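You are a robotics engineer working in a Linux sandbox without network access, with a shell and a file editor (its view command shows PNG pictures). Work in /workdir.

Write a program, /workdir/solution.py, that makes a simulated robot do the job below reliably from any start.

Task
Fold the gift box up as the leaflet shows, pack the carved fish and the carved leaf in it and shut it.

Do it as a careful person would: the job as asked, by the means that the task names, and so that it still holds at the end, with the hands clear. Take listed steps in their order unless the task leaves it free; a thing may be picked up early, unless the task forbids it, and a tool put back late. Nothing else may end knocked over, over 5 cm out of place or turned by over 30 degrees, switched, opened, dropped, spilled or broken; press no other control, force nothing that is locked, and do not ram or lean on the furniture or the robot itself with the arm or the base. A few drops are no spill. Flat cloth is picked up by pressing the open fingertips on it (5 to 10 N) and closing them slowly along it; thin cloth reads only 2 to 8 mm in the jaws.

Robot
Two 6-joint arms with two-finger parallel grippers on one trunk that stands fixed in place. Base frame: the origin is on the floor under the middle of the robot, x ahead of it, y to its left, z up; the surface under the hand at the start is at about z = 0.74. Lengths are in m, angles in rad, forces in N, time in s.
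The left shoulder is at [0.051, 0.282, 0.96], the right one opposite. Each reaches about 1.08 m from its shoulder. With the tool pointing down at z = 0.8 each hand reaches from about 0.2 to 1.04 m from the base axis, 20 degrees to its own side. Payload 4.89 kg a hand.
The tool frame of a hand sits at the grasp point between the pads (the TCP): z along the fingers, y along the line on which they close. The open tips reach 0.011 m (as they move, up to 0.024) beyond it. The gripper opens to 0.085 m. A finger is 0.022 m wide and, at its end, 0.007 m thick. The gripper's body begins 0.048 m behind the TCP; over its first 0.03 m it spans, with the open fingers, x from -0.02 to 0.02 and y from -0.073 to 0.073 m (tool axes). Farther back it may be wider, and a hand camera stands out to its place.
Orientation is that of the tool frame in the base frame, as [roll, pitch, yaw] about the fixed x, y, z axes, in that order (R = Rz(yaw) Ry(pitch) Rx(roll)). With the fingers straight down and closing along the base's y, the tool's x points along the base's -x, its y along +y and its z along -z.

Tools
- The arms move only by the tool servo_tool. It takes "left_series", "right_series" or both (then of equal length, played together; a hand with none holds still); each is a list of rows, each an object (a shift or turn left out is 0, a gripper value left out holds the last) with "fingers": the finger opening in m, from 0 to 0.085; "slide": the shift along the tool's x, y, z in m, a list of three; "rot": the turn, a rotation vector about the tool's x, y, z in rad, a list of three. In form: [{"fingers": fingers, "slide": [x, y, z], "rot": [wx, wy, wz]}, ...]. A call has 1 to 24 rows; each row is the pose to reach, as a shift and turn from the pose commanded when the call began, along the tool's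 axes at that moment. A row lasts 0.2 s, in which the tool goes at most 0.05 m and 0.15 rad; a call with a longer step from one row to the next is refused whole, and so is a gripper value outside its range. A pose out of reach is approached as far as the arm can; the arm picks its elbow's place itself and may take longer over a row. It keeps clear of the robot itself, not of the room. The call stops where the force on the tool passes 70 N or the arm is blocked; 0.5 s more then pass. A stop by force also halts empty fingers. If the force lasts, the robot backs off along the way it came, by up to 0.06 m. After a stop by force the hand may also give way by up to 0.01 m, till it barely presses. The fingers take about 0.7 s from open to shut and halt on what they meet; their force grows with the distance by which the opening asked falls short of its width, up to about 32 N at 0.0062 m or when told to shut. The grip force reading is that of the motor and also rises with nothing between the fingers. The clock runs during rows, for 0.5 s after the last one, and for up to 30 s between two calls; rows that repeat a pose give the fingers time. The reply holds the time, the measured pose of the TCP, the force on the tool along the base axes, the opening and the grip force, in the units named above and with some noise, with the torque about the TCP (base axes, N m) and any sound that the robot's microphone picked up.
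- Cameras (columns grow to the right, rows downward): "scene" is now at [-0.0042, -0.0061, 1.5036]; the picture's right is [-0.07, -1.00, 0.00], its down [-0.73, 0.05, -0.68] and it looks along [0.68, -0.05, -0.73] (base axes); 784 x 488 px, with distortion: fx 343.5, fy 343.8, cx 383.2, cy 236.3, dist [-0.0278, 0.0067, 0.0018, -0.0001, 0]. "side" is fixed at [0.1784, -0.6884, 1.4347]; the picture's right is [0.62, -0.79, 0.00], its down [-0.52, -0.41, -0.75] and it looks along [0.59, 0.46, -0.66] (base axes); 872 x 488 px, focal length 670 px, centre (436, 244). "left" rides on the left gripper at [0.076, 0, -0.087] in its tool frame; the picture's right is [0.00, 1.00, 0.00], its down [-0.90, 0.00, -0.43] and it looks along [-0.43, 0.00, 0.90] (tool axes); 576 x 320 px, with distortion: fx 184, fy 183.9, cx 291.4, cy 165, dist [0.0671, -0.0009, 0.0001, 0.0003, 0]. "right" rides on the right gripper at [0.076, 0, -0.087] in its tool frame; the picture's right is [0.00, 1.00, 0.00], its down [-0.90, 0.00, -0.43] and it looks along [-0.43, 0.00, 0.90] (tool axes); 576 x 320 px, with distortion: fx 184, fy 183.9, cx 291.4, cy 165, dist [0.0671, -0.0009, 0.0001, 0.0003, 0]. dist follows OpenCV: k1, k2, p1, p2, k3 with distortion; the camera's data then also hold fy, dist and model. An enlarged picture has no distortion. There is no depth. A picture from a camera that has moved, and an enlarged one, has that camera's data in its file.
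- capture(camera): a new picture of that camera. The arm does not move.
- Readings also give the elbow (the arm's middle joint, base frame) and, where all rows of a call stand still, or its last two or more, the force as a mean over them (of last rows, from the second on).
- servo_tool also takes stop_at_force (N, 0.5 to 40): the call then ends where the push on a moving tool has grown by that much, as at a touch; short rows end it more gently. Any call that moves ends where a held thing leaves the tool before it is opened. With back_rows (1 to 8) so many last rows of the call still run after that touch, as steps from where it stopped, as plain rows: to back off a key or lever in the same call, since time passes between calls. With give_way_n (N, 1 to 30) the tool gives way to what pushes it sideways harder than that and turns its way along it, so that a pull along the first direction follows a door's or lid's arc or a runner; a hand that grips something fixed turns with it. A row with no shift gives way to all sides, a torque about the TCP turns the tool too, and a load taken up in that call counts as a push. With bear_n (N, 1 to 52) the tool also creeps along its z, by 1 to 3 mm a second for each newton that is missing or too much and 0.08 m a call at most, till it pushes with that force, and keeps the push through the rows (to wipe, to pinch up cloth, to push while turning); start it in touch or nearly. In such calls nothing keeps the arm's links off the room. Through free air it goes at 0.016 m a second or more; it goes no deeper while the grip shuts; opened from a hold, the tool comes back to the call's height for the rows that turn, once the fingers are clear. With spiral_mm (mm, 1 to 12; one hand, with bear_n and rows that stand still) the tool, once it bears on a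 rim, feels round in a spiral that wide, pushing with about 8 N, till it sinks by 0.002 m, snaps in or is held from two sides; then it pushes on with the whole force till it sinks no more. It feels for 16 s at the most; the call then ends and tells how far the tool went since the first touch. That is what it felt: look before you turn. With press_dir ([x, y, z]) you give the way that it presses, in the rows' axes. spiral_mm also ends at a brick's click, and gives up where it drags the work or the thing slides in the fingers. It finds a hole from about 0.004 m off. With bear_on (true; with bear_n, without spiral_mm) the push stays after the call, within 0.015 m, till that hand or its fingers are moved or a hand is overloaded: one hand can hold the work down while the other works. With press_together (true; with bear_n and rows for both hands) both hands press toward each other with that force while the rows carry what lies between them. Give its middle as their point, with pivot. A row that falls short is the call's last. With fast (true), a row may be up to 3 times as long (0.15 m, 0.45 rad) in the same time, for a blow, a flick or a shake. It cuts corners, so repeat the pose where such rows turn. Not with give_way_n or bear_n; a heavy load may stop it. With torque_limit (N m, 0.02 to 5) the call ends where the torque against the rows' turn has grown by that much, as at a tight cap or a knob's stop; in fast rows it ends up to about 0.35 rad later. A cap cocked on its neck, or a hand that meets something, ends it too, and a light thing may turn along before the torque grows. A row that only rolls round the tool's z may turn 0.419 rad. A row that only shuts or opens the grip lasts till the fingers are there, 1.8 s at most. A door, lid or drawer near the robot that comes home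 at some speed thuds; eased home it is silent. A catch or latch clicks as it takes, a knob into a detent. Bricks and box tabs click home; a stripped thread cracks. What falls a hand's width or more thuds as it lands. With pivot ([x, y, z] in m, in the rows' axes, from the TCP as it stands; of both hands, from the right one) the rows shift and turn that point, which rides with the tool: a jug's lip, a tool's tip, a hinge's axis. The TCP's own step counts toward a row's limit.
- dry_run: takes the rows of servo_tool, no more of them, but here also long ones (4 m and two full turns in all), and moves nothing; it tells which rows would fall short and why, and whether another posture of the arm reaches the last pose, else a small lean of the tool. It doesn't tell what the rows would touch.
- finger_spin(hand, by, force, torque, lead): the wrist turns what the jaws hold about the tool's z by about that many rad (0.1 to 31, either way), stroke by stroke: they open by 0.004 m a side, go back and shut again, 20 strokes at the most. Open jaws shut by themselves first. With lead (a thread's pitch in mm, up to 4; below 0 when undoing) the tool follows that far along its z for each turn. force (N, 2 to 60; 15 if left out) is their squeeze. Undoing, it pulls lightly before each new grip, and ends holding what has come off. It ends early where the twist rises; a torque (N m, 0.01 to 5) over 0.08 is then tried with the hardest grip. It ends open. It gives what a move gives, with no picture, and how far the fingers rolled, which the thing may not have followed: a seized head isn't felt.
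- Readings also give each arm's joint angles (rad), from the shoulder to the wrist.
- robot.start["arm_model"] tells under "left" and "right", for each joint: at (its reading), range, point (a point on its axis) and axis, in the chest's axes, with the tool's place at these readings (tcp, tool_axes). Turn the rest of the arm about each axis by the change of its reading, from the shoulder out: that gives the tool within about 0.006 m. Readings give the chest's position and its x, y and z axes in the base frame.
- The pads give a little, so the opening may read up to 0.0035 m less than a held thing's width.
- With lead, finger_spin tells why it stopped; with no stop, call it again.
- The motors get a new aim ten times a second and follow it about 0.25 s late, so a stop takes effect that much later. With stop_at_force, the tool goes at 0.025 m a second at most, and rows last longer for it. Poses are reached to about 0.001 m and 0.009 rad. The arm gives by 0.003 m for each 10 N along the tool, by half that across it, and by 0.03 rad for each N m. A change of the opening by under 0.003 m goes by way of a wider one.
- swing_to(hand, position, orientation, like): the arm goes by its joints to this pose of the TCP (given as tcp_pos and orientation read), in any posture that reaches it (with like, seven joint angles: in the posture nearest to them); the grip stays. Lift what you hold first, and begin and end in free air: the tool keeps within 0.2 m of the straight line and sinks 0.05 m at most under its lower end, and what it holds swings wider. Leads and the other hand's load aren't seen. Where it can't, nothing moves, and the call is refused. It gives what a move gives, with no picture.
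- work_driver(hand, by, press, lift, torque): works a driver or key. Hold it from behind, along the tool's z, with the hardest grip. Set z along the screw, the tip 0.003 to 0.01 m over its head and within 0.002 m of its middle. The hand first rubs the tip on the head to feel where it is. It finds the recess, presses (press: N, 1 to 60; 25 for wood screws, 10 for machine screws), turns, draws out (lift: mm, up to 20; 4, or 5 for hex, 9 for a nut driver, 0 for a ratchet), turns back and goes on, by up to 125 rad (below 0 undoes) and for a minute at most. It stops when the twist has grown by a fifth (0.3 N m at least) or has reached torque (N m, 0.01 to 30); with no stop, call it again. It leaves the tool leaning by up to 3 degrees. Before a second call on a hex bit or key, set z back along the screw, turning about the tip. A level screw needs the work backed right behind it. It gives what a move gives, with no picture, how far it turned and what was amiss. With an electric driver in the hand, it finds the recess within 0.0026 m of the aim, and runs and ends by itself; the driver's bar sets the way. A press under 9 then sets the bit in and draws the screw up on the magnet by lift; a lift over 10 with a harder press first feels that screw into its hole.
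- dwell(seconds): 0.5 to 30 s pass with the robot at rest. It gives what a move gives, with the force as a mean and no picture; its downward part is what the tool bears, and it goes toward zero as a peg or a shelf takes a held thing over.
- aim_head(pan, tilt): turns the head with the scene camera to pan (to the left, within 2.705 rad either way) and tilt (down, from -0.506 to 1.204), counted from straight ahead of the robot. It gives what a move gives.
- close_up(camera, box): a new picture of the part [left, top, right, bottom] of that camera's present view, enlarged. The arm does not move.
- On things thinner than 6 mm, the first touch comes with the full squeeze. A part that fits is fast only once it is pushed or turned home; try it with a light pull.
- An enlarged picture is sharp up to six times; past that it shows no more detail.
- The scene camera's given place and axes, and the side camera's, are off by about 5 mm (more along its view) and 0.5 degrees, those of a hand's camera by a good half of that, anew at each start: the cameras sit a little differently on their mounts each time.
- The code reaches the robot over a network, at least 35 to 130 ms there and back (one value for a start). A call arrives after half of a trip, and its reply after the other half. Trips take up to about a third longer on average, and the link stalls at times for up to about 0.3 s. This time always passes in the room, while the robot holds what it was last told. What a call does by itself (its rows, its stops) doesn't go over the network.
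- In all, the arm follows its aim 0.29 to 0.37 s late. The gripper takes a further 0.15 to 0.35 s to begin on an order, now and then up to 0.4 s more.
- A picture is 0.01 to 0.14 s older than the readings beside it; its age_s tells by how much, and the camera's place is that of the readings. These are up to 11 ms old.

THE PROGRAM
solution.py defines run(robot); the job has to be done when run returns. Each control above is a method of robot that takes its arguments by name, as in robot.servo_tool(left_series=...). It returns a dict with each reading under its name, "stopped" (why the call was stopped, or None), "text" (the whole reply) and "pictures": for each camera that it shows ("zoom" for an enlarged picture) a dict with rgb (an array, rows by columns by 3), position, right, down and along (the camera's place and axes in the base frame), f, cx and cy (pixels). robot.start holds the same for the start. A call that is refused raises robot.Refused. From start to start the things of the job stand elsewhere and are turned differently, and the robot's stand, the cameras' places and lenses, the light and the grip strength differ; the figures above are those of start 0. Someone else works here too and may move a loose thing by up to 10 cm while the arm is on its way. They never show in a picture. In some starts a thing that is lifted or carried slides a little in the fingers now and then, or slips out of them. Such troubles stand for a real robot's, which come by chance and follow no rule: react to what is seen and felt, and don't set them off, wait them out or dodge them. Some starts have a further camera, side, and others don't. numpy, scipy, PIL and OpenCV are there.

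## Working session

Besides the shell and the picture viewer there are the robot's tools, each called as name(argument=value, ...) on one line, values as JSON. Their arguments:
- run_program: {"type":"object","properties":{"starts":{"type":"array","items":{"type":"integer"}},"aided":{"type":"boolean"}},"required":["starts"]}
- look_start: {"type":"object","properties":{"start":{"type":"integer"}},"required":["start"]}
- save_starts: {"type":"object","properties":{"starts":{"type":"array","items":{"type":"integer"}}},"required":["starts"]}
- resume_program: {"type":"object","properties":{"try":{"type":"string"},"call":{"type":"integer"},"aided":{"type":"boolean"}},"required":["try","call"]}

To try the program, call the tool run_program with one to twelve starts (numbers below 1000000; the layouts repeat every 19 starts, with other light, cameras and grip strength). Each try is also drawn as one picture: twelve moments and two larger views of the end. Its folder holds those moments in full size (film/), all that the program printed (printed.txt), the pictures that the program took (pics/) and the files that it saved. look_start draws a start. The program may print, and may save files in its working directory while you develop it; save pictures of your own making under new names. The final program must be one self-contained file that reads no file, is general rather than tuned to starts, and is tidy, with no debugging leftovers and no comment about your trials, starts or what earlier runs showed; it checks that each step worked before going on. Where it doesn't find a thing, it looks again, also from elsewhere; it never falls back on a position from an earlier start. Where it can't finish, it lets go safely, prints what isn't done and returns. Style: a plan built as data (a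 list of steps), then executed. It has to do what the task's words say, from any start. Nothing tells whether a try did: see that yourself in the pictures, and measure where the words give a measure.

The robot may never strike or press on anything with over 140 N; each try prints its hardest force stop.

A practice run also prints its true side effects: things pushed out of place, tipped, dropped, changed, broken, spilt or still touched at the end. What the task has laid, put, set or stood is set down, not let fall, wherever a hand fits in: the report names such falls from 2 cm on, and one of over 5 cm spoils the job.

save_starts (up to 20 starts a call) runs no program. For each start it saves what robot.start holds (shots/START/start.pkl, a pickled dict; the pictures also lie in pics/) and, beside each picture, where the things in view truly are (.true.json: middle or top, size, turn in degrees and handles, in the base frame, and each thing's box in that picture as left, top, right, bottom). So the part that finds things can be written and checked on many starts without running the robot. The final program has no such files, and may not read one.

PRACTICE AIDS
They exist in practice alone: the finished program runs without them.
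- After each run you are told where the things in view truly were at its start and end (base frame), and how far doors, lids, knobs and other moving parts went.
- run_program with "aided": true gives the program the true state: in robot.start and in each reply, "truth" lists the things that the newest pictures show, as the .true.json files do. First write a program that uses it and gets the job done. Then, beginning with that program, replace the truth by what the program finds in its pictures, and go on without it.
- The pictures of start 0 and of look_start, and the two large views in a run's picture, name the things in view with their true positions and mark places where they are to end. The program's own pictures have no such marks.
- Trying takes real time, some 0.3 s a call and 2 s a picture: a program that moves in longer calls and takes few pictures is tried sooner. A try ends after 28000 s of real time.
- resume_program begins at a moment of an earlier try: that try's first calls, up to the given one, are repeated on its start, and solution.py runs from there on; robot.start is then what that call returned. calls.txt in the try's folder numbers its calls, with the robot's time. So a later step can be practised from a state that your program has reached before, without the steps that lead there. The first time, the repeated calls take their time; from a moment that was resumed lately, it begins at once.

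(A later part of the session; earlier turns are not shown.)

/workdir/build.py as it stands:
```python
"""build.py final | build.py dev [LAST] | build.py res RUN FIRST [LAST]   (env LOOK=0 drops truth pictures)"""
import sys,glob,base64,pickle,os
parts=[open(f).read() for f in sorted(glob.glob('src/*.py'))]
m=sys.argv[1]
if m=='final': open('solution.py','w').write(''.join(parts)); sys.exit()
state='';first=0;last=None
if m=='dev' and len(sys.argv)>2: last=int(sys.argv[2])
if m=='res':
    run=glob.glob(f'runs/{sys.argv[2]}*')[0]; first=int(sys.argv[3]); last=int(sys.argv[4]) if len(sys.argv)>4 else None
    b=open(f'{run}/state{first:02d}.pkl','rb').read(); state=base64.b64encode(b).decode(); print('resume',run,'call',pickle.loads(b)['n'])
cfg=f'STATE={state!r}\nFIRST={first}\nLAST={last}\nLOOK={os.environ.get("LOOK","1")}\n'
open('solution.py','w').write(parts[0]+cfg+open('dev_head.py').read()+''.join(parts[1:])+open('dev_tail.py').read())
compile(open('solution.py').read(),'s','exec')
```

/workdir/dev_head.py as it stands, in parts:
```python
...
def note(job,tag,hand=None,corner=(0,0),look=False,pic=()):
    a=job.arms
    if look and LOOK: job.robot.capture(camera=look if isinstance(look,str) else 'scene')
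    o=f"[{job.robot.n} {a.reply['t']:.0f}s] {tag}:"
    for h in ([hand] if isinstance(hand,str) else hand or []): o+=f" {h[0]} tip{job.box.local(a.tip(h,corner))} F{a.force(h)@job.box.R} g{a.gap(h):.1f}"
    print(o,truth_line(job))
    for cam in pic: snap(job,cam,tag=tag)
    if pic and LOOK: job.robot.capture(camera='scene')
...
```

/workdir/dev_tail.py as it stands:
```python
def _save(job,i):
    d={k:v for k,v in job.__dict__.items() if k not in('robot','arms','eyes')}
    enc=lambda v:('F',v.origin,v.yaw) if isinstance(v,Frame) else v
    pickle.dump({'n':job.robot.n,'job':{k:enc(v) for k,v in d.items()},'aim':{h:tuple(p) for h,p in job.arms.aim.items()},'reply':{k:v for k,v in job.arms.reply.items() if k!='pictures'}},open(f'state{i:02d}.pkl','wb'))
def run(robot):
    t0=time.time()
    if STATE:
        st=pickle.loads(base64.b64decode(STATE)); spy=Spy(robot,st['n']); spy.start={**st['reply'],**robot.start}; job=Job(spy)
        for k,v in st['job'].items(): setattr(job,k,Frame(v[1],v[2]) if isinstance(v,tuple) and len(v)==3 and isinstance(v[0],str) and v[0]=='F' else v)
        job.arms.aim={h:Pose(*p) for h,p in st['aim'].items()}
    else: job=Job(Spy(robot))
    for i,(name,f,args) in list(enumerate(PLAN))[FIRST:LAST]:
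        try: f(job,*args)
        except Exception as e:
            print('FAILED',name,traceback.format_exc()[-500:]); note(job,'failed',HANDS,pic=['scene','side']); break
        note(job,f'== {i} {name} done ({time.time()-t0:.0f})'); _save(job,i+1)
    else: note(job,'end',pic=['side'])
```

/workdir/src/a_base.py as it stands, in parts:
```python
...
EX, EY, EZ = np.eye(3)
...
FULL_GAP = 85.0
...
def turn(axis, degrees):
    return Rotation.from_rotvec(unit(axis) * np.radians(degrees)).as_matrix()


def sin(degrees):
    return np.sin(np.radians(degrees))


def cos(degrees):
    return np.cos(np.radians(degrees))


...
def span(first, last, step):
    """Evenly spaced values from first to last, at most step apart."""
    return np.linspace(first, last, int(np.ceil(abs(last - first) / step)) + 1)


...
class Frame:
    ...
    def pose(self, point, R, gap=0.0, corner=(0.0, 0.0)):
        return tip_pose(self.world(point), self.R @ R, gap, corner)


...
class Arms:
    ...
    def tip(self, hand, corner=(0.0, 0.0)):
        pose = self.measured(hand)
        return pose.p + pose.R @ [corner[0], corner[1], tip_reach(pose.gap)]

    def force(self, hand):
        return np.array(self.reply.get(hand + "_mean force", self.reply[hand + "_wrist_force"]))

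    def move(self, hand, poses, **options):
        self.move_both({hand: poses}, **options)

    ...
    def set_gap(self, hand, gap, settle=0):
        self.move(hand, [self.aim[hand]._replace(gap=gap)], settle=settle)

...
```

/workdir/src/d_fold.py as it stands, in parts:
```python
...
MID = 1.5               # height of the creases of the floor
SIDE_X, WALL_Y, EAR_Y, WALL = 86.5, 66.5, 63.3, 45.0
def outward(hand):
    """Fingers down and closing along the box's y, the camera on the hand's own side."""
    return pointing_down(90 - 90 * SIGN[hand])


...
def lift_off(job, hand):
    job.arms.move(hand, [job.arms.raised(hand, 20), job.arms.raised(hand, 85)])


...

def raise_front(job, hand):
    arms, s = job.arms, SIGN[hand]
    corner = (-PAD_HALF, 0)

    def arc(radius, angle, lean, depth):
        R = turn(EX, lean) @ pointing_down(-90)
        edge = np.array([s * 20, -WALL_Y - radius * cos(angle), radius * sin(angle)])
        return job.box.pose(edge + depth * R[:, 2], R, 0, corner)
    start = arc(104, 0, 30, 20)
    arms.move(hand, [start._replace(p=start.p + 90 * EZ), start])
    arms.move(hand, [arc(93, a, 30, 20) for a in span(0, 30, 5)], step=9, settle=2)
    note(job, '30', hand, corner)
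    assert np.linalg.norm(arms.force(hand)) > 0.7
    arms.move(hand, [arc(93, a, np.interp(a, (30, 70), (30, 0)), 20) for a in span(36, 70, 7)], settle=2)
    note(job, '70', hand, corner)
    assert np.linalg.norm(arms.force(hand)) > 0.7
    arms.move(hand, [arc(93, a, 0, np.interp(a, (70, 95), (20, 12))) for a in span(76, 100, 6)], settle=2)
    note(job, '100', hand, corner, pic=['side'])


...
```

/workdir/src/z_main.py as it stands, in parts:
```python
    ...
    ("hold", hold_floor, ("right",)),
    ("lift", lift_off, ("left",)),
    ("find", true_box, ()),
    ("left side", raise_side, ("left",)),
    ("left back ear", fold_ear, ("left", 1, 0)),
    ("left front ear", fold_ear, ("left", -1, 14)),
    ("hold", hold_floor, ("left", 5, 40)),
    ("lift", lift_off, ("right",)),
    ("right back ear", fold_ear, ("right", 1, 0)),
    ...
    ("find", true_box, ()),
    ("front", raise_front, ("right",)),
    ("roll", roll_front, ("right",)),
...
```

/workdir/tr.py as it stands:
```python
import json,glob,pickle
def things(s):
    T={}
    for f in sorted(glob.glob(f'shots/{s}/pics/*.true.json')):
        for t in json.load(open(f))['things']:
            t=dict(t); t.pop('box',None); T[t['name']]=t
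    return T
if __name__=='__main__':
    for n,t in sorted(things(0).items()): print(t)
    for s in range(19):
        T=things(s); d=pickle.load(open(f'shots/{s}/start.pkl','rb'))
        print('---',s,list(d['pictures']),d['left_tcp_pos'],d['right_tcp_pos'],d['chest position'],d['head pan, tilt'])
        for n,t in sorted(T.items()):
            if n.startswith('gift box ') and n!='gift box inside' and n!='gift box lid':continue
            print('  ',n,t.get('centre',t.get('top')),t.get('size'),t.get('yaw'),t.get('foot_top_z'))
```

```bash
cd /workdir && ./L 2 700; ls pics runs/012_start18 | head -100; python3 tr.py | head -40
```

```text
14:25:26
runs/012_start18
[0 0s] == 0 find done (0): box[0 0 1] 0/0 
[6 14s] caged: l tip[-131.    25.8    1.2] F[-2.8 -0.4 -0. ] g50.3 r tip[131.2  25.2   0.3] F[ 2.9  0.4 -0.1] g50.5 box[0 0 2] 0/0 
[7 17s] moved: l tip[-131.2   25.5    0.3] F[-5.1  0.5  0.8] g50.3 r tip[131.5  25.3   0.7] F[ 5.2 -0.6  0.2] g50.5 box[0 5 2] 0/0 
[8 18s] == 1 drag done (27): box[0 5 2] 0/0 
[8 18s] == 2 find done (27): box[0 0 2] 0/0 
[10 22s] hold: l tip[-39.1   1.8   1.9] F[-3.3 -7.  32.1] g0.0 box[0 0 1] 0/0 
[11 24s] hold: l tip[-39.1   1.8   1.9] F[ 1.9 -0.6 31.2] g0.0 box[0 0 1] 0/0 
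[11 24s] == 3 hold done (35): box[0 0 1] 0/0 
[13 28s] edge: r tip[130.1   0.2  -0.2] F[16.8 -0.8  2.5] g0.0 box[-1  0  1] 0/0 
[14 31s] 60: r tip[109.7   0.1  37.7] F[11.6 -2.  10.9] g0.0 box[-2  0  1] 0/0 RS57
[15 34s] 135: r tip[56.4  0.2 31.6] F[ 3.6 -0.7  1.3] g0.0 box[-2  0  1] 0/0 RS135
[16 36s] == 4 right side done (59): box[-2  0  1] 0/0 RS69
[18 40s] hold: r tip[40.1  0.2  2. ] F[  2.2 -11.6  36.8] g0.0 box[-2  0  1] 0/0 RS69
[19 41s] hold: r tip[40.1  0.2  2. ] F[-1.5 -0.6 34.9] g0.0 box[-2  0  1] 0/0 RS69
[19 41s] == 5 hold done (67): box[-2  0  1] 0/0 RS69
[20 44s] == 6 lift done (69): box[-2  0  1] 0/0 RS69
[20 44s] == 7 find done (69): box[0 0 1] 0/0 RS69
[22 48s] edge: l tip[-130.7    1.    -0.2] F[-17.9  -2.1   6.7] g0.0 box[0 0 1] 0/0 RS69
[23 52s] 60: l tip[-108.     1.4   33.3] F[-7.6 -1.6  5.8] g0.0 box[1 1 1] 0/0 LS61 RS69
[24 55s] 135: l tip[-57.4   0.5  31.3] F[-3.4 -0.7  1.5] g0.0 box[1 1 1] 0/0 LS135 RS69
[25 56s] == 8 left side done (87): box[1 1 1] 0/0 LS69 RS69 LFE-1 LBE-1
[28 63s] swept: l tip[-89.5  49.   20.4] F[0.  0.5 0.1] g60.5 box[1 1 1] 0/0 LS71 RS69 LFE-1 LBE131
[29 65s] 30: l tip[-81.5  43.   18. ] F[-0.2  0.3  0.4] g30.2 box[1 1 1] 0/0 LS77 RS69 LFE-1 LBE146
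[30 67s] pinched: l tip[-83.8  43.2  17.9] F[1.7 1.3 0.1] g6.9 box[1 1 1] 0/0 LS89 RS69 LFE-1 LBE172
[32 70s] == 9 left back ear done (102): box[1 1 1] 0/0 LS67 RS69 LFE-1 LBE91
[35 76s] swept: l tip[-89.3 -47.9  20.9] F[ 0.6 -0.2  0.1] g61.0 box[1 1 1] 0/0 LS72 RS69 LFE131 LBE91
[36 77s] 30: l tip[-81.5 -41.9  18.3] F[-0.2 -0.3  0.5] g29.8 box[1 1 1] 0/0 LS77 RS69 LFE147 LBE91
[37 80s] pinched: l tip[-80.3 -41.3  17.9] F[-0.5 -0.4  0.8] g14.6 box[1 1 1] 0/0 LS88 RS69 LFE161 LBE91
[39 83s] == 10 left front ear done (117): box[1 1 1] 0/0 LS67 RS69 LFE88 LBE91
[41 89s] hold: l tip[-4.6 40.1  1.9] F[-3.3 -9.8 30.1] g0.0 box[1 1 1] 0/0 LS67 RS69 LFE88 LBE91
[42 90s] hold: l tip[-4.6 40.   1.9] F[-0.5 -1.7 28.9] g0.0 box[1 1 1] 0/0 LS67 RS69 LFE88 LBE91
[42 90s] == 11 hold done (125): box[1 1 1] 0/0 LS67 RS69 LFE88 LBE91
[43 92s] == 12 lift done (127): box[1 1 1] 0/0 LS67 RS69 LFE88 LBE91
[46 99s] swept: r tip[89.  49.4 20.9] F[0.2 0.3 0.1] g60.1 box[1 1 1] 0/0 LS67 RS72 LFE88 LBE91 RBE130
[47 101s] 30: r tip[81.5 42.7 18.1] F[0.5 0.1 0.4] g30.4 box[1 1 1] 0/0 LS67 RS79 LFE88 LBE91 RBE145
[48 103s] pinched: r tip[85.1 43.3 18. ] F[0.8 1.  0.4] g7.5 box[1 1 1] 0/0 LS67 RS90 LFE88 LBE91 RBE172
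[50 106s] == 13 right back ear done (144): box[1 1 1] 0/0 LS67 RS67 LFE88 LBE91 RBE90
[53 112s] swept: r tip[ 89.6 -47.7  20.5] F[-0.3 -0.3  0.2] g60.8 box[1 1 1] 0/0 LS67 RS73 LFE88 RFE129 LBE91 RBE90
[54 113s] 30: r tip[ 81.6 -42.3  18.5] F[ 0.5 -0.   0.4] g30.0 box[1 1 1] 0/0 LS67 RS80 LFE88 RFE144 LBE91 RBE90
[55 115s] pinched: r tip[ 81.3 -41.7  18.2] F[ 2.2 -1.1  1.1] g14.4 box[1 1 1] 0/0 LS67 RS92 LFE88 RFE161 LBE91 RBE90
[57 119s] == 14 right front ear done (161): box[1 1 1] 0/0 LS67 RS67 LFE88 RFE85 LBE91 RBE90
[57 119s] == 15 find done (161): box[0 0 1] 0/0 LS67 RS67 LFE88 RFE85 LBE91 RBE90
[59 123s] 30: r tip[  19.3 -136.3   29.7] F[ 0.1 -1.6 -1.3] g0.1 box[0 0 1] 0/0 LS67 RS67 LFE88 RFE85 LBE91 RBE90 FW23 WT9 IW8
[60 126s] 70: r tip[ 19.3 -98.6  68.1] F[ 0.2 -1.4 -0.6] g0.1 box[0 0 1] 0/0 LS67 RS67 LFE88 RFE85 LBE91 RBE90 FW63 WT9 IW8
[61 128s] 100: r tip[ 20.  -49.4  80.3] F[ 0.  -2.6 -0.4] g0.1 box[0 0 1] 0/0 LS67 RS67 LFE110 RFE110 LBE91 RBE90 FW98 WT8 IW6
[63 128s] == 16 front done (177): box[0 0 1] 0/0 LS66 RS66 LFE110 RFE110 LBE91 RBE90 FW98 WT8 IW6
[64 130s] top 45: r tip[ 19.7 -37.6  77.1] F[-0.  -1.8  3.5] g0.1 box[0 0 1] 0/0 LS64 RS64 LFE125 RFE124 LBE91 RBE90 FW102 WT13 IW11
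[65 132s] top 70: r tip[ 19.  -31.8  73. ] F[  3.4 -19.7  31.2] g0.1 box[0 0 1] 0/0 LS60 RS60 LFE153 RFE153 LBE91 RBE90 FW112 WT10 IW1
[66 134s] level: r tip[ 34.  -22.3  56.3] F[-10.9 -33.2  25.2] g0.1 box[3 7 1] 4/0 LS40 RS40 LFE159 RFE159 LBE91 RBE90 FW128 WT2 IW-22
[70 140s] swung: r tip[ 46.2 -30.3  50.8] F[ 5.6 -4.7  5.6] g48.7 box[0 8 1] 6/0 LS31 RS31 LFE143 RFE143 LBE91 RBE90 FW128 WT-5 IW-17
[73 142s] 34: r tip[ 45.7 -26.9  47.9] F[ 6.8 -6.  26.6] g50.6 box[0 8 1] 6/0 LS30 RS30 LFE148 RFE148 LBE91 RBE90 FW131 WT-6 IW-22
[74 143s] narrow: r tip[ 44.6 -34.   43.1] F[ 4.1 -1.8 23.9] g31.3 box[0 8 1] 6/0 LS29 RS29 LFE146 RFE146 LBE91 RBE90 FW131 WT-7 IW-22
[75 145s] down: r tip[ 44.4 -31.5  39.2] F[ 6.8 -7.2 45.7] g32.1 box[0 8 1] 6/0 LS22 RS22 LFE146 RFE146 LBE91 RBE90 FW136 WT-2 IW-34
[78 147s] gap 22: r tip[ 43.9 -49.5  33.3] F[ 3.8  2.6 33.6] g23.5 box[0 8 1] 6/0 LS9 RS9 LFE144 RFE144 LBE91 RBE90 FW141 WT-2 IW-45
[79 149s] gap 15: r tip[ 44.9 -55.7  29.5] F[ 5.8 -2.3 27.9] g14.8 box[0 8 1] 6/0 LFE92 RFE92 LBE91 RBE90 FW144 WT3 IW-69
[80 150s] gap 8: r tip[ 45.4 -58.   27.3] F[ 6.7 -4.1 20.9] g6.9 box[0 8 1] 6/0 LFE92 RFE91 LBE91 RBE90 FW146 IW-78
[82 153s] == 17 roll done (220): box[0 8 1] 6/0 LS9 RS9 LFE92 RFE91 LBE91 RBE90 FW116 WT-1 IW-42
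[82 153s] end: box[0 8 1] 6/0 LS9 RS9 LFE92 RFE91 LBE91 RBE90 FW116 WT-1 IW-42
pics:
a.png
b.png
m0.png
m1.png

runs/012_start18:
calls.txt
film
film.png
log.txt
pics
printed.txt
s062_side_100.png
s067_side_level.png
s071_side_swung.png
s076_right_down.png
s083_side_end.png
solution.py
state01.pkl
state02.pkl
state03.pkl
state04.pkl
state05.pkl
state06.pkl
state07.pkl
state08.pkl
state09.pkl
state10.pkl
state11.pkl
state12.pkl
state13.pkl
state14.pkl
state15.pkl
state16.pkl
state17.pkl
state18.pkl
{'name': 'carved fish', 'centre': [0.705, 0.243, 0.758], 'size': [0.11, 0.041, 0.019], 'yaw': -173.0, 'tilt': 0, 'foot_top_z': [0.749, 0.768]}
{'name': 'carved leaf', 'centre': [0.717, 0.16, 0.758], 'size': [0.109, 0.05, 0.018], 'yaw': -173.0, 'tilt': 0, 'foot_top_z': [0.749, 0.767]}
{'name': 'duster', 'centre': [0.636, 0.449, 0.758], 'corners': [[0.51, 0.388, 0.741], [0.738, 0.393, 0.753], [0.713, 0.52, 0.741], [0.55, 0.54, 0.754]], 'top_z': 0.801, 'own_corners': [[0.697, 0.512, 0.741], [0.738, 0.393, 0.753], [0.51, 0.388, 0.741], [0.594, 0.556, 0.741]], 'lies_open': 0.34}
{'name': 'gift box', 'centre': [0.763, -0.146, 0.741], 'size': [0.173, 0.133, 0.003], 'yaw': 99.0, 'tilt': 0, 'foot_top_z': [0.74, 0.743]}
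{'name': 'gift box back wall', 'centre': [0.675, -0.16, 0.741], 'moves': 'turns', 'axis': [-0.15, 0.99, 0.0], 'pivot': [0.697, -0.156, 0.741], 'now': -0.0, 'shut_open': [90.0, 0.0]}
{'name': 'gift box front wall', 'centre': [0.851, -0.132, 0.741], 'moves': 'turns', 'axis': [0.15, -0.99, 0.0], 'pivot': [0.829, -0.136, 0.741], 'now': -0.0, 'shut_open': [90.0, 0.0]}
{'name': 'gift box inside', 'top': [0.761, -0.146, 0.743], 'size': [0.146, 0.096], 'yaw': 99.0}
{'name': 'gift box left back ear', 'centre': [0.692, -0.267, 0.741], 'handles': [[0.672, -0.261, 0.741]], 'moves': 'turns', 'axis': [-0.15, 0.99, 0.0], 'pivot': [0.717, -0.264, 0.741], 'now': 0.0, 'shut_open': [90.0, 0.0]}
{'name': 'gift box left front ear', 'centre': [0.87, -0.24, 0.741], 'handles': [[0.891, -0.227, 0.741]], 'moves': 'turns', 'axis': [0.15, -0.99, 0.0], 'pivot': [0.842, -0.245, 0.741], 'now': -0.0, 'shut_open': [90.0, 0.0]}
{'name': 'gift box left lid wing', 'centre': [0.604, -0.271, 0.741], 'handles': [[0.596, -0.284, 0.741]], 'moves': 'turns', 'axis': [-0.99, -0.15, 0.0], 'pivot': [0.604, -0.254, 0.741], 'now': 0.0, 'shut_open': [90.0, 0.0]}
{'name': 'gift box left side', 'centre': [0.78, -0.254, 0.741], 'moves': 'turns', 'axis': [-0.99, -0.15, 0.0], 'pivot': [0.776, -0.231, 0.741], 'now': 0.0, 'shut_open': [90.0, 0.0]}
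{'name': 'gift box lid', 'centre': [0.592, -0.173, 0.741], 'moves': 'turns', 'axis': [-0.15, 0.99, 0.0], 'pivot': [0.653, -0.163, 0.741], 'now': -0.0, 'shut_open': [90.0, 0.0]}
{'name': 'gift box lid flap', 'centre': [0.513, -0.185, 0.741], 'handles': [[0.503, -0.187, 0.741]], 'moves': 'turns', 'axis': [-0.15, 0.99, 0.0], 'pivot': [0.531, -0.182, 0.741], 'now': 0.0, 'shut_open': [90.0, 0.0]}
{'name': 'gift box right back ear', 'centre': [0.659, -0.052, 0.741], 'handles': [[0.641, -0.059, 0.741]], 'moves': 'turns', 'axis': [-0.15, 0.99, 0.0], 'pivot': [0.684, -0.047, 0.741], 'now': 0.0, 'shut_open': [90.0, 0.0]}
{'name': 'gift box wall top', 'centre': [0.877, -0.128, 0.741], 'moves': 'turns', 'axis': [0.15, -0.99, 0.0], 'pivot': [0.873, -0.129, 0.741], 'now': -0.0, 'shut_open': [90.0, 0.0]}
{'name': 'order board', 'centre': [0.71, 0.201, 0.744], 'size': [0.16, 0.17, 0.009], 'yaw': -173.0, 'tilt': 0, 'foot_top_z': [0.74, 0.749]}
--- 0 ['scene', 'right', 'left', 'side'] [0.5555, 0.2518, 1.0236] [0.6936, -0.3271, 0.9871] [-0.0001, -0.0, 0.9601] [-0.075, 0.82]
   carved fish [0.705, 0.243, 0.758] [0.11, 0.041, 0.019] -173.0 [0.749, 0.768]
   carved leaf [0.717, 0.16, 0.758] [0.109, 0.05, 0.018] -173.0 [0.749, 0.767]
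   duster [0.636, 0.449, 0.758] None None None
   gift box [0.763, -0.146, 0.741] [0.173, 0.133, 0.003] 99.0 [0.74, 0.743]
   gift box inside [0.761, -0.146, 0.743] [0.146, 0.096] 99.0 None
   gift box lid [0.592, -0.173, 0.741] None None None
   order board [0.71, 0.201, 0.744] [0.16, 0.17, 0.009] -173.0 [0.74, 0.749]
--- 1 ['scene', 'right', 'left', 'side'] [0.5203, 0.2087, 1.0285] [0.6591, -0.2188, 1.0747] [0.0001, -0.0001, 0.9599] [0.061, 0.813]
   carved fish [0.633, 0.214, 0.758] [0.11, 0.041, 0.019] -175.0 [0.749, 0.768]
   carved leaf [0.641, 0.13, 0.758] [0.109, 0.05, 0.018] -175.0 [0.749, 0.767]
   duster [0.686, 0.349, 0.758] None None None
   gift box [0.817, -0.163, 0.741] [0.173, 0.133, 0.003] -31.0 [0.74, 0.743]
   gift box inside [0.817, -0.162, 0.743] [0.146, 0.096] -31.0 None
   order board [0.636, 0.172, 0.744] [0.16, 0.17, 0.009] -175.0 [0.74, 0.749]
--- 2 ['scene', 'right', 'left', 'side'] [0.6056, 0.1779, 1.073] [0.5253, -0.342, 0.9852] [0.0, -0.0001, 0.96] [-0.093, 0.796]
   carved fish [0.675, 0.096, 0.758] [0.11, 0.041, 0.019] -63.0 [0.749, 0.768]
   carved leaf [0.748, 0.136, 0.758] [0.109, 0.05, 0.018] -63.0 [0.749, 0.767]
   duster [0.686, 0.349, 0.758] None None None
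   gift box [0.727, -0.179, 0.741] [0.173, 0.133, 0.003] -98.0 [0.74, 0.743]
   gift box inside [0.728, -0.179, 0.743] [0.146, 0.096] -98.0 None
   orange t-shirt [0.891, 0.327, 0.783] None None None
   order board [0.712, 0.115, 0.744] [0.16, 0.17, 0.009] -63.0 [0.74, 0.749]
--- 3 ['scene', 'right', 'left', 'side'] [0.5341, 0.17, 1.0681] [0.575, -0.3684, 1.0463] [0.0, 0.0001, 0.9601] [-0.094, 0.867]
```

View /workdir/start0/pics/000_side.png

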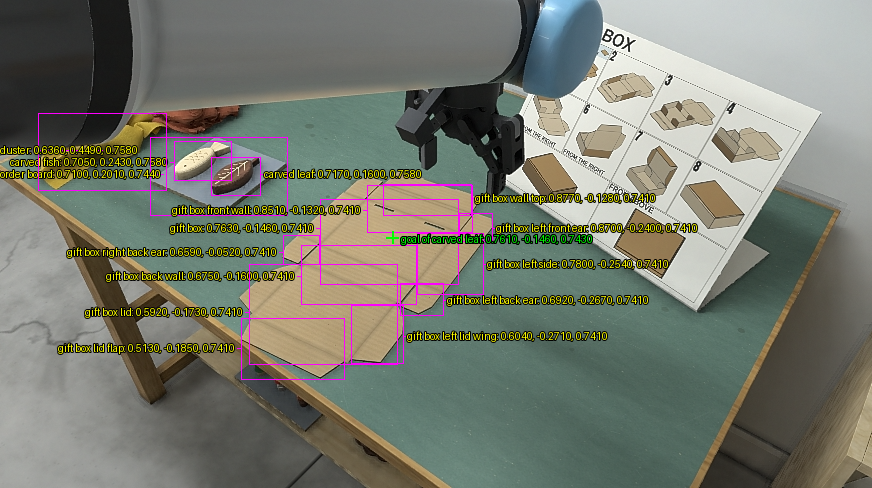

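```bash
cd /workdir && python3 - <<'E'
s=open('src/d_fold.py').read()
i=s.index('def raise_front')
s=s[:i]+'''def front_pose(job, y, z, lean, gap=FULL_GAP, depth=0.0):
    """The right hand astride the front wall; (y, z) is on the outer pad, depth from its tip."""
    R = turn(EX, lean) @ outward("right")
    return job.box.pose((15, y, z) + depth * R[:, 2], R, gap, (0, gap / 2))


def crease_front(job):
    arms, hand = job.arms, "right"
    c = (0, 42.5)

    def about_foot(angle, lean, radius=93):
        return front_pose(job, -WALL_Y - radius * cos(angle), radius * sin(angle), lean, depth=15)

    def about_top(angle, radius, depth):
        return front_pose(job, -111 - radius * cos(angle) - MID * sin(angle), 7 + radius * sin(angle) - MID * cos(angle), 0, depth=depth)
    start = about_foot(0, 30, 105)
    arms.move(hand, [start._replace(p=start.p + 90 * EZ), start])
    arms.move(hand, [about_foot(a, 30) for a in span(0, 20, 5)] + [about_foot(20, k) for k in span(24, 0, 8)], step=9, settle=2)
    note(job, '20', hand, c)
    arms.move(hand, [about_top(a, 49, 15) for a in span(36, 60, 8)], settle=2)
    note(job, '60', hand, c)
    arms.move(hand, [about_top(a, 49, 15) for a in span(68, 88, 8)], settle=2)
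    note(job, '88', hand, c)
    arms.move(hand, [about_top(a, 34, 0) for a in span(96, 130, 9)], settle=2)
    note(job, '130', hand, c, pic=['side'])
    arms.move(hand, [front_pose(job, -115, 45, 0), front_pose(job, -160, 45, 0)], step=20, settle=2)
    note(job, 'free', hand, c)


def raise_front(job):
    arms, hand = job.arms, "right"
    c = (0, 42.5)

    def about_foot(angle, radius, lean=50):
        return front_pose(job, -WALL_Y - radius * cos(angle), MID + radius * sin(angle), lean)
    arms.move(hand, [front_pose(job, -160, 30, k) for k in span(8, 50, 8)] + [front_pose(job, -135, 6, 50)])
    arms.move(hand, [about_foot(5, 53), about_foot(10, 51), about_foot(20, 48), about_foot(30, 44)], step=6, settle=2)
    note(job, '30', hand, c)
    arms.move(hand, [about_foot(a, 41) for a in span(40, 86, 8)], settle=2)
    note(job, '86', hand, c, pic=['side'])


def roll_front(job):
    arms, hand = job.arms, "right"
    arms.move(hand, [front_pose(job, -69, 42, 50, g) for g in span(80, 45, 5)], settle=2)
    note(job, 'narrow', hand, (0, 22.5))
    for a, b in ((43, 28), (21, 14), (7, 0)):
        arms.move(hand, [front_pose(job, -69, 42, k, 45) for k in span(a, b, 8)], settle=2)
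        note(job, f'lean {b}', hand, (0, 22.5))
        assert np.linalg.norm(arms.force(hand)) < 25
    note(job, 'level', pic=['side', hand])
    for z, gap in ((34, 41), (28, 36), (22, 30), (18, 22), (17, 14), (17, 6)):
        arms.move(hand, [front_pose(job, -68.5, z, 0, max(gap, 10))._replace(gap=gap)], settle=3)
        note(job, f'gap {gap}', hand, (0, gap / 2))
        assert np.linalg.norm(arms.force(hand)) < 30
    arms.set_gap(hand, 26, settle=3)
    lift_off(job, hand)


'''
open('src/d_fold.py','w').write(s)
s=open('src/z_main.py').read()
i=s.index('    ("front", raise_front')
s=s[:i]+'''    ("lift", lift_off, ("left",)),
    ("hold", hold_floor, ("left", 50, 30)),
    ("crease", crease_front, ()),
    ("front", raise_front, ()),
    ("roll", roll_front, ()),
]
'''
open('src/z_main.py','w').write(s)
E
python3 build.py res 012 16
```

```text
resume runs/012_start18 call 57
```

resume_program(try="runs/012_start18", call=57, aided=true)

```text
start 18: the program ran to its end; ended at 160 s after 30 calls; force stops 0; side effects: gift box is still touched; gift box front is still touched; gift box roll is still touched; gift box inner is still touched; picture: runs/013_start18/film.png
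truly, at the start (base frame, m): gift box middle [0.725, 0.017, 0.741], turned -83.0 degrees; carved fish middle [0.627, 0.278, 0.758], turned -104.0 degrees; gift box inside top [0.726, 0.018, 0.743], turned -83.0 degrees; carved leaf middle [0.709, 0.258, 0.758], turned -104.0 degrees; order board middle [0.668, 0.267, 0.744], turned -104.0 degrees; duster middle [0.686, 0.499, 0.758], its own corners [[0.747, 0.561, 0.741], [0.788, 0.443, 0.753], [0.56, 0.438, 0.741], [0.644, 0.606, 0.741]], 34% lying open; gift box left side middle [0.711, 0.126, 0.741], turned to 0.0 degrees (shut 90.0, open 0.0); gift box right front ear middle [0.647, -0.102, 0.741], turned to -0.0 degrees (shut 90.0, open 0.0); orange t-shirt middle [0.891, 0.477, 0.783], its own corners (two of the hem, then the upper outer ends) [[0.9, 0.383, 0.744], [0.874, 0.487, 0.742], [1.019, 0.397, 0.752], [0.825, 0.412, 0.741]], the middle of its top edge [0.924, 0.587, 0.744], 12% lying open; gift box left front ear middle [0.62, 0.114, 0.741], turned to -0.0 degrees (shut 90.0, open 0.0); gift box inner wall middle [0.585, 0.0, 0.741], turned to 0.0 degrees (shut 90.0, open 0.0); gift box wall top middle [0.61, 0.003, 0.741], turned to -0.0 degrees (shut 90.0, open 0.0); gift box left back ear middle [0.799, 0.136, 0.741], turned to 0.0 degrees (shut 90.0, open 0.0); gift box front wall middle [0.636, 0.006, 0.741], turned to -0.0 degrees (shut 90.0, open 0.0); gift box right side middle [0.738, -0.091, 0.741], turned to 0.0 degrees (shut 90.0, open 0.0); gift box left lid wing middle [0.887, 0.137, 0.741], turned to 0.0 degrees (shut 90.0, open 0.0)
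truly, at the end (base frame, m): gift box middle [0.655, -0.068, 0.741], turned -89.0 degrees; carved fish middle [0.627, 0.278, 0.758], turned -104.0 degrees; gift box inside top [0.657, -0.068, 0.743], turned -89.0 degrees; carved leaf middle [0.709, 0.258, 0.758], turned -104.0 degrees; gift box inner wall middle [0.619, -0.068, 0.788], turned to 14.6 degrees (shut 90.0, open 0.0); gift box wall top middle [0.594, -0.069, 0.787], turned to 73.4 degrees (shut 90.0, open 0.0); gift box left back ear middle [0.725, -0.004, 0.766], turned to 74.9 degrees (shut 90.0, open 0.0); gift box left side middle [0.655, 0.02, 0.764], turned to 85.6 degrees (shut 90.0, open 0.0); gift box front wall middle [0.59, -0.069, 0.764], turned to 92.4 degrees (shut 90.0, open 0.0); gift box right front ear middle [0.612, -0.136, 0.765], turned to 132.9 degrees (shut 90.0, open 0.0); gift box left front ear middle [0.611, -0.001, 0.765], turned to 133.2 degrees (shut 90.0, open 0.0); gift box back wall middle [0.745, -0.067, 0.741], turned to 0.3 degrees (shut 90.0, open 0.0); gift box right side middle [0.656, -0.156, 0.764], turned to 85.6 degrees (shut 90.0, open 0.0); gift box right back ear middle [0.719, -0.13, 0.766], turned to 90.1 degrees (shut 90.0, open 0.0); gift box lid middle [0.829, -0.066, 0.742], turned to -0.1 degrees (shut 90.0, open 0.0); gift box left lid wing middle [0.83, 0.032, 0.742], turned to 0.0 degrees (shut 90.0, open 0.0)
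truly, parts that move: gift box left side turns from 90 (shut) to 0 (open) degrees: 0 at the start, 0 to 134.8 on the way, 85.6 at the end; gift box right front ear turns from 90 (shut) to 0 (open) degrees: -0 at the start, -0.8 to 160.9 on the way, 132.9 at the end; gift box left front ear turns from 90 (shut) to 0 (open) degrees: -0 at the start, -1.2 to 160.9 on the way, 133.2 at the end; gift box inner wall turns from 90 (shut) to 0 (open) degrees: 0 at the start, 0 to 14.6 on the way, 14.6 at the end; gift box wall top turns from 90 (shut) to 0 (open) degrees: -0 at the start, -0 to 111.4 on the way, 73.4 at the end; gift box left back ear turns from 90 (shut) to 0 (open) degrees: 0 at the start, -1.2 to 172 on the way, 74.9 at the end; gift box front wall turns from 90 (shut) to 0 (open) degrees: -0 at the start, -0 to 93.5 on the way, 92.4 at the end; gift box right side turns from 90 (shut) to 0 (open) degrees: 0 at the start, 0 to 134.6 on the way, 85.6 at the end
```

```bash
cd /workdir && ./L
```

```text
14:33:21
runs/013_start18
[58 121s] == 16 lift done (2): box[-1 -1  2] 0/0 LS67 RS67 LFE88 RFE85 LBE91 RBE90
[60 124s] hold: l tip[-49.9  30.8   2. ] F[-4.9 -9.4 31.1] g0.4 box[-1 -1  1] 0/0 LS67 RS67 LFE88 RFE85 LBE75 RBE90
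[61 126s] hold: l tip[-49.9  30.9   2. ] F[ 2.  -0.1 31.4] g0.4 box[-1 -1  1] 0/0 LS67 RS67 LFE88 RFE85 LBE75 RBE90
[61 126s] == 17 hold done (9): box[-1 -1  1] 0/0 LS67 RS67 LFE88 RFE85 LBE75 RBE90
[63 133s] 20: r tip[  14.5 -154.5   16.1] F[-0.7 -5.6  0. ] g85.1 box[-1 -1  1] 0/0 LS67 RS67 LFE88 RFE85 LBE75 RBE90 FW14 WT9 IW8
[64 134s] 60: r tip[  14.6 -137.5   34.4] F[-0.1 -5.2  2.1] g85.7 box[-1 -1  1] 0/0 LS67 RS67 LFE88 RFE85 LBE75 RBE90 FW14 WT33 IW14
[65 136s] 88: r tip[  14.3 -114.8   41.1] F[-0.6 -2.8  1. ] g85.3 box[-1 -1  1] 0/0 LS67 RS67 LFE88 RFE85 LBE75 RBE90 FW12 WT63 IW13
[66 139s] 130: r tip[ 14.4 -91.1  34.3] F[-0.8 -3.3  0.9] g85.3 box[-1 -1  1] 0/0 LS67 RS67 LFE88 RFE85 LBE75 RBE90 FW10 WT111 IW10
[70 141s] free: r tip[  14.5 -159.8   44.5] F[ 0.1 -0.3  0.2] g85.3 box[-1 -1  1] 0/0 LS67 RS67 LFE88 RFE85 LBE75 RBE90 FW1 WT57 IW1
[70 141s] == 18 crease done (33): box[-1 -1  1] 0/0 LS67 RS67 LFE88 RFE85 LBE75 RBE90 FW1 WT57 IW1
[72 146s] 30: r tip[  14.4 -107.3   24.1] F[ 0.6 -8.3  0.3] g85.6 box[-1 -1  1] 0/0 LS67 RS67 LFE88 RFE85 LBE75 RBE90 FW18 WT87 IW1
[73 149s] 86: r tip[ 14.  -70.5  44.4] F[ 0.4 -3.9  4.3] g85.6 box[-1  0  1] 1/0 LS67 RS67 LFE102 RFE103 LBE75 RBE90 FW81 WT64
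[75 149s] == 19 front done (51): box[-1  0  1] 1/0 LS67 RS67 LFE102 RFE103 LBE75 RBE90 FW81 WT64
[76 152s] narrow: r tip[ 14.3 -69.4  43.4] F[-0.1 -1.9  2.5] g47.3 box[-1  0  1] 1/0 LS68 RS68 LFE101 RFE101 LBE75 RBE90 FW84 WT56
[77 153s] lean 28: r tip[ 14.2 -69.5  43.6] F[-0.  -0.8  2.9] g46.8 box[-1  0  1] 1/0 LS72 RS72 LFE115 RFE114 LBE75 RBE90 FW88 WT68 IW2
[78 155s] lean 14: r tip[ 14.2 -69.   44.3] F[0.  0.4 5. ] g46.2 box[-1  0  1] 1/0 LS79 RS79 LFE126 RFE126 LBE75 RBE90 FW91 WT74 IW5
[79 156s] lean 0: r tip[ 14.5 -66.   49.3] F[ 0.3  2.6 15. ] g47.4 box[-1 -1  1] 1/0 LS83 RS83 LFE132 RFE132 LBE75 RBE90 FW94 WT74 IW8
[79 156s] level: box[-1 -1  1] 1/0 LS83 RS83 LFE132 RFE132 LBE75 RBE90 FW94 WT74 IW8
[83 158s] gap 41: r tip[ 14.4 -63.1  47.5] F[-0.5  7.  25.9] g45.3 box[-1 -1  1] 1/0 LS84 RS84 LFE133 RFE132 LBE75 RBE90 FW93 WT73 IW12
[84 160s] gap 36: r tip[ 14.1 -61.5  46.9] F[ 2.9  6.4 38.1] g39.4 box[-1 -1  1] 1/0 LS85 RS85 LFE133 RFE133 LBE75 RBE90 FW93 WT73 IW15
FAILED roll Traceback (most recent call last):
  File "solution.py", line 398, in run
    try: f(job,*args)
         ~^^^^^^^^^^^
  File "solution.py", line 337, in roll_front
    assert np.linalg.norm(arms.force(hand)) < 30
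           ^^^^^^^^^^^^^^^^^^^^^^^^^^^^^^^^^^^^^
AssertionError

[84 160s] failed: l tip[-40.3  31.1   6.6] F[ 0.1  3.4 29.2] g0.4 r tip[ 14.2 -43.5  47.6] F[ 2.9  6.4 38.1] g39.4 box[-1 -1  1] 1/0 LS85 RS85 LFE133 RFE133 LBE75 RBE90 FW93 WT73 IW15
```

View /workdir/pics/a.png

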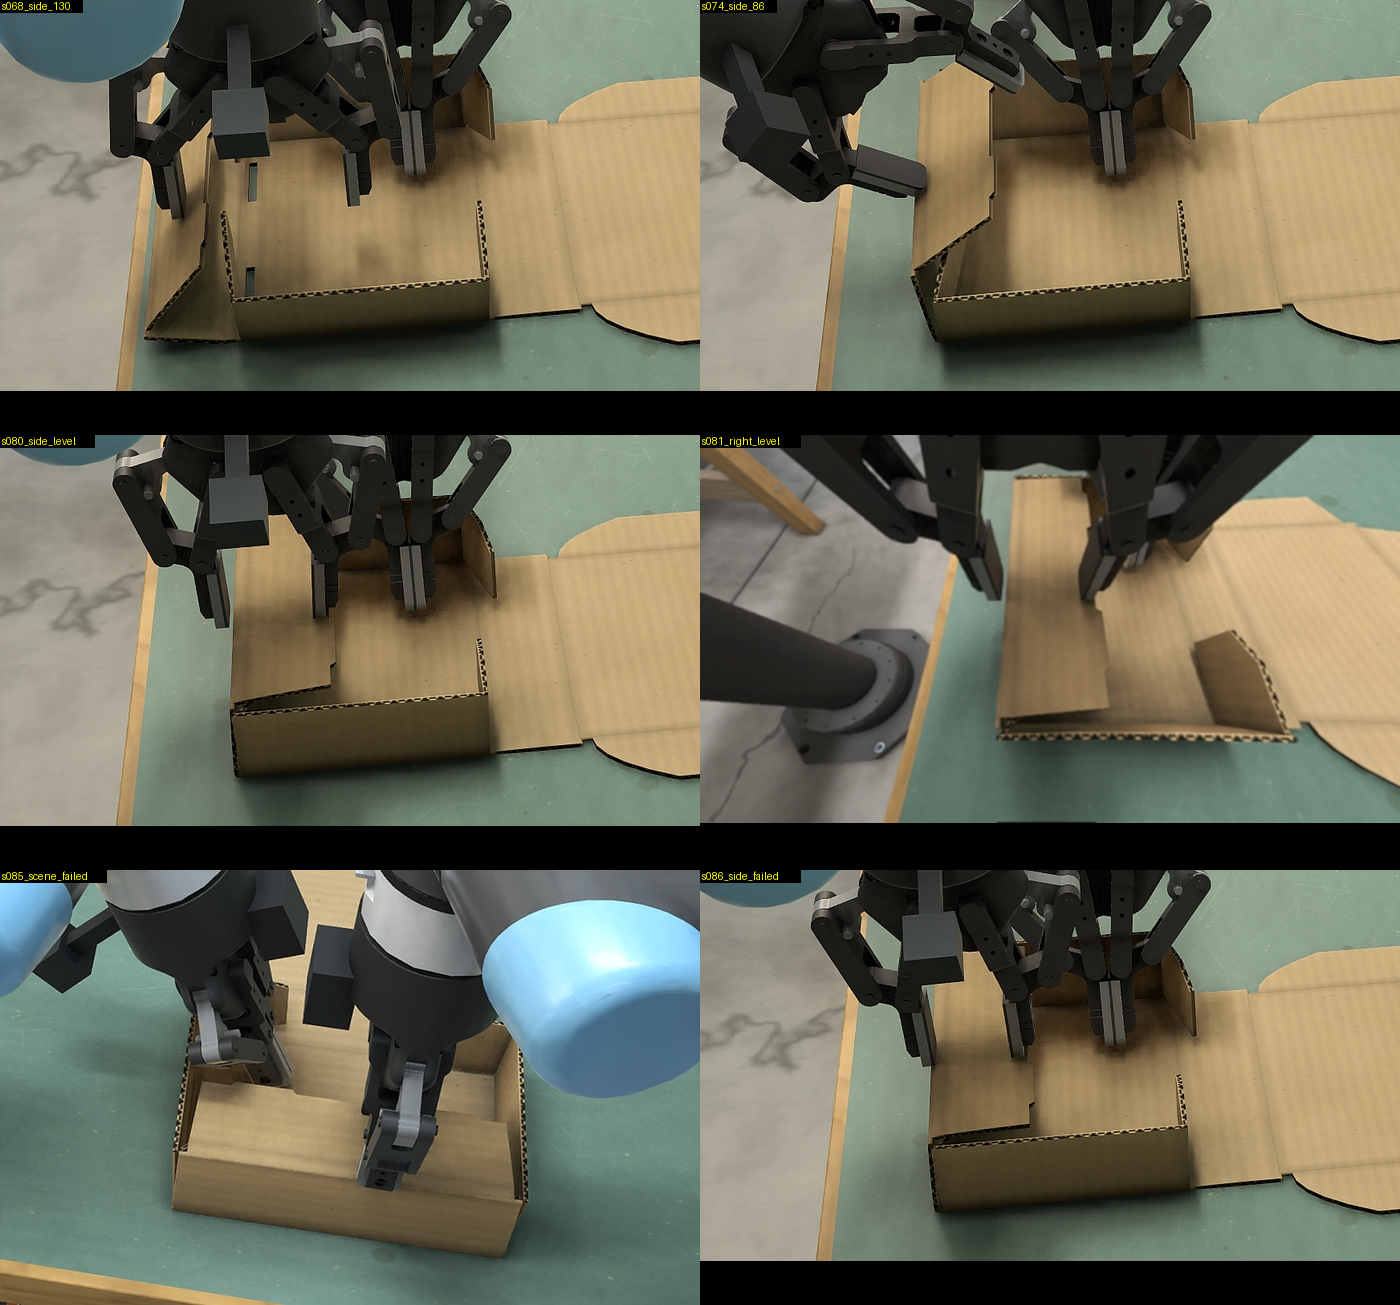

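```bash
cd /workdir && python3 - <<'E'
s=open('src/d_fold.py').read()
s=s.replace('''    note(job, '30', hand, c)
    arms.move(hand, [about_foot(a, 41) for a in span(40, 86, 8)], settle=2)
''','''    arms.move(hand, [about_foot(a, 42) for a in span(40, 64, 8)] + [about_foot(40, 60), about_foot(8, 60)], step=15, settle=2)
    note(job, 'back', hand, c)
    arms.move(hand, [about_foot(a, 38) for a in span(8, 84, 8)], step=12, settle=2)
''')
i=s.index('def roll_front')
s=s[:i]+'''def roll_front(job):
    arms, hand = job.arms, "right"
    arms.move(hand, [front_pose(job, -70, 39, 50, g) for g in span(80, 42, 5.5)], settle=2)
    note(job, 'narrow', hand, (0, 21))
    for a, b in ((43, 28), (21, 14), (7, 0)):
        arms.move(hand, [front_pose(job, -70, 39, k, 42) for k in span(a, b, 8)], settle=2)
        note(job, f'lean {b}', hand, (0, 21))
        assert np.linalg.norm(arms.force(hand)) < 25
    note(job, 'level', pic=['side'])
    for z, gap in ((32, 38), (26, 34), (21, 28), (18, 21), (17, 14), (17, 6)):
        arms.move(hand, [front_pose(job, -69, z, 0, max(gap, 11))._replace(gap=gap)], settle=3)
        note(job, f'gap {gap}', hand, (0, gap / 2))
        assert np.linalg.norm(arms.force(hand)) < 30
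    arms.set_gap(hand, 26, settle=3)
    lift_off(job, hand)


'''
open('src/d_fold.py','w').write(s)
E
sed -i 's/"left", 50, 30/"left", 45, 12/' src/z_main.py
python3 build.py res 013 19
```

```text
resume runs/013_start18 call 70
```

resume_program(try="runs/013_start18", call=70, aided=true)

```text
start 18: the program ran to its end; ended at 166 s after 18 calls; force stops 0; side effects: gift box is still touched; gift box front is still touched; gift box inner is still touched; picture: runs/014_start18/film.png
truly, at the start (base frame, m): gift box middle [0.725, 0.017, 0.741], turned -83.0 degrees; carved fish middle [0.627, 0.278, 0.758], turned -104.0 degrees; gift box inside top [0.726, 0.018, 0.743], turned -83.0 degrees; carved leaf middle [0.709, 0.258, 0.758], turned -104.0 degrees; order board middle [0.668, 0.267, 0.744], turned -104.0 degrees; duster middle [0.686, 0.499, 0.758], its own corners [[0.747, 0.561, 0.741], [0.788, 0.443, 0.753], [0.56, 0.438, 0.741], [0.644, 0.606, 0.741]], 34% lying open; gift box left side middle [0.711, 0.126, 0.741], turned to 0.0 degrees (shut 90.0, open 0.0); gift box right front ear middle [0.647, -0.102, 0.741], turned to -0.0 degrees (shut 90.0, open 0.0); orange t-shirt middle [0.891, 0.477, 0.783], its own corners (two of the hem, then the upper outer ends) [[0.9, 0.383, 0.744], [0.874, 0.487, 0.742], [1.019, 0.397, 0.752], [0.825, 0.412, 0.741]], the middle of its top edge [0.924, 0.587, 0.744], 12% lying open; gift box left front ear middle [0.62, 0.114, 0.741], turned to -0.0 degrees (shut 90.0, open 0.0); gift box inner wall middle [0.585, 0.0, 0.741], turned to 0.0 degrees (shut 90.0, open 0.0); gift box wall top middle [0.61, 0.003, 0.741], turned to -0.0 degrees (shut 90.0, open 0.0); gift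 box left back ear middle [0.799, 0.136, 0.741], turned to 0.0 degrees (shut 90.0, open 0.0); gift box front wall middle [0.636, 0.006, 0.741], turned to -0.0 degrees (shut 90.0, open 0.0); gift box right side middle [0.738, -0.091, 0.741], turned to 0.0 degrees (shut 90.0, open 0.0); gift box left lid wing middle [0.887, 0.137, 0.741], turned to 0.0 degrees (shut 90.0, open 0.0)
truly, at the end (base frame, m): gift box middle [0.655, -0.068, 0.741], turned -89.0 degrees; carved fish middle [0.627, 0.278, 0.758], turned -104.0 degrees; gift box inside top [0.657, -0.068, 0.743], turned -89.0 degrees; carved leaf middle [0.709, 0.258, 0.758], turned -104.0 degrees; gift box inner wall middle [0.619, -0.068, 0.785], turned to 7.5 degrees (shut 90.0, open 0.0); gift box wall top middle [0.594, -0.069, 0.787], turned to 84.8 degrees (shut 90.0, open 0.0); gift box left back ear middle [0.725, -0.006, 0.763], turned to 74.9 degrees (shut 90.0, open 0.0); gift box front wall middle [0.589, -0.069, 0.764], turned to 91.9 degrees (shut 90.0, open 0.0); gift box left side middle [0.654, 0.018, 0.764], turned to 91.7 degrees (shut 90.0, open 0.0); gift box right front ear middle [0.613, -0.134, 0.763], turned to 136.0 degrees (shut 90.0, open 0.0); gift box left front ear middle [0.612, -0.003, 0.763], turned to 135.9 degrees (shut 90.0, open 0.0); gift box back wall middle [0.745, -0.067, 0.741], turned to 0.3 degrees (shut 90.0, open 0.0); gift box right side middle [0.656, -0.154, 0.764], turned to 91.7 degrees (shut 90.0, open 0.0); gift box right back ear middle [0.719, -0.128, 0.763], turned to 90.1 degrees (shut 90.0, open 0.0); gift box lid middle [0.829, -0.066, 0.742], turned to -0.1 degrees (shut 90.0, open 0.0); gift box left lid wing middle [0.83, 0.032, 0.742], turned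 to 0.0 degrees (shut 90.0, open 0.0)
truly, parts that move: gift box left side turns from 90 (shut) to 0 (open) degrees: 0 at the start, 0 to 91.7 on the way, 91.7 at the end; gift box right front ear turns from 90 (shut) to 0 (open) degrees: -0 at the start, -0 to 136 on the way, 136 at the end; gift box left front ear turns from 90 (shut) to 0 (open) degrees: -0 at the start, -0 to 136 on the way, 135.9 at the end; gift box inner wall turns from 90 (shut) to 0 (open) degrees: 0 at the start, 0 to 14.3 on the way, 7.5 at the end; gift box wall top turns from 90 (shut) to 0 (open) degrees: -0 at the start, -0 to 111.4 on the way, 84.8 at the end; gift box left back ear turns from 90 (shut) to 0 (open) degrees: 0 at the start, 0 to 91.1 on the way, 74.9 at the end; gift box front wall turns from 90 (shut) to 0 (open) degrees: -0 at the start, -0 to 94.2 on the way, 91.9 at the end; gift box right side turns from 90 (shut) to 0 (open) degrees: 0 at the start, 0 to 91.7 on the way, 91.7 at the end
```

```bash
cd /workdir && ./L
```

```text
14:37:02
runs/014_start18
[73 149s] back: r tip[  13.8 -125.7    9.3] F[ 0.1 -0.3  0. ] g85.4 box[-1 -1  1] 0/0 LS67 RS67 LFE88 RFE85 LBE75 RBE90 FW21 WT58 IW1
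[74 153s] 86: r tip[ 14.4 -71.4  39.2] F[ 0.5 -3.3 -2.4] g85.4 box[-1 -1  1] 1/0 LS67 RS67 LFE98 RFE98 LBE75 RBE90 FW83 WT52
[77 153s] == 19 front done (17): box[-1 -1  1] 1/0 LS67 RS67 LFE98 RFE98 LBE75 RBE90 FW83 WT52
[78 156s] narrow: r tip[ 14.6 -70.4  39.6] F[ 0.1 -2.3  1.8] g41.9 box[-1 -1  1] 1/0 LS68 RS68 LFE101 RFE101 LBE75 RBE90 FW85 WT53
[79 157s] lean 28: r tip[ 14.6 -70.1  39.7] F[-1.6 -0.1  2.4] g41.9 box[-1 -1  1] 1/0 LS74 RS74 LFE118 RFE118 LBE75 RBE90 FW89 WT68 IW3
[80 159s] lean 14: r tip[ 14.5 -68.6  42. ] F[1.  1.1 6.2] g42.7 box[-1 -1  1] 1/0 LS81 RS81 LFE130 RFE130 LBE75 RBE90 FW94 WT73 IW5
[81 161s] lean 0: r tip[ 14.2 -65.8  48.9] F[-0.2  5.8 18.4] g44.9 box[-1 -1  1] 1/0 LS82 RS83 LFE132 RFE131 LBE75 RBE90 FW94 WT73 IW8
[81 161s] level: box[-1 -1  1] 1/0 LS82 RS83 LFE132 RFE131 LBE75 RBE90 FW94 WT73 IW8
[84 164s] gap 38: r tip[ 14.5 -64.7  45.2] F[ 0.3  4.  25.8] g44.4 box[-1 -1  1] 1/0 LS87 RS87 LFE133 RFE133 LBE75 RBE90 FW92 WT79 IW9
[85 166s] gap 34: r tip[ 14.5 -64.4  42.6] F[ 1.8  1.4 34.1] g41.4 box[-1 -1  1] 1/0 LS92 RS92 LFE136 RFE136 LBE75 RBE90 FW92 WT85 IW8
FAILED roll Traceback (most recent call last):
  File "solution.py", line 399, in run
    try: f(job,*args)
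         ~^^^^^^^^^^^
  File "solution.py", line 338, in roll_front
    assert np.linalg.norm(arms.force(hand)) < 30
           ^^^^^^^^^^^^^^^^^^^^^^^^^^^^^^^^^^^^^
AssertionError

[85 166s] failed: l tip[-40.2  31.1   6.6] F[ 0.2  3.1 29.2] g0.0 r tip[ 14.5 -47.4  43. ] F[ 1.8  1.4 34.1] g41.4 box[-1 -1  1] 1/0 LS92 RS92 LFE136 RFE136 LBE75 RBE90 FW92 WT85 IW8
```

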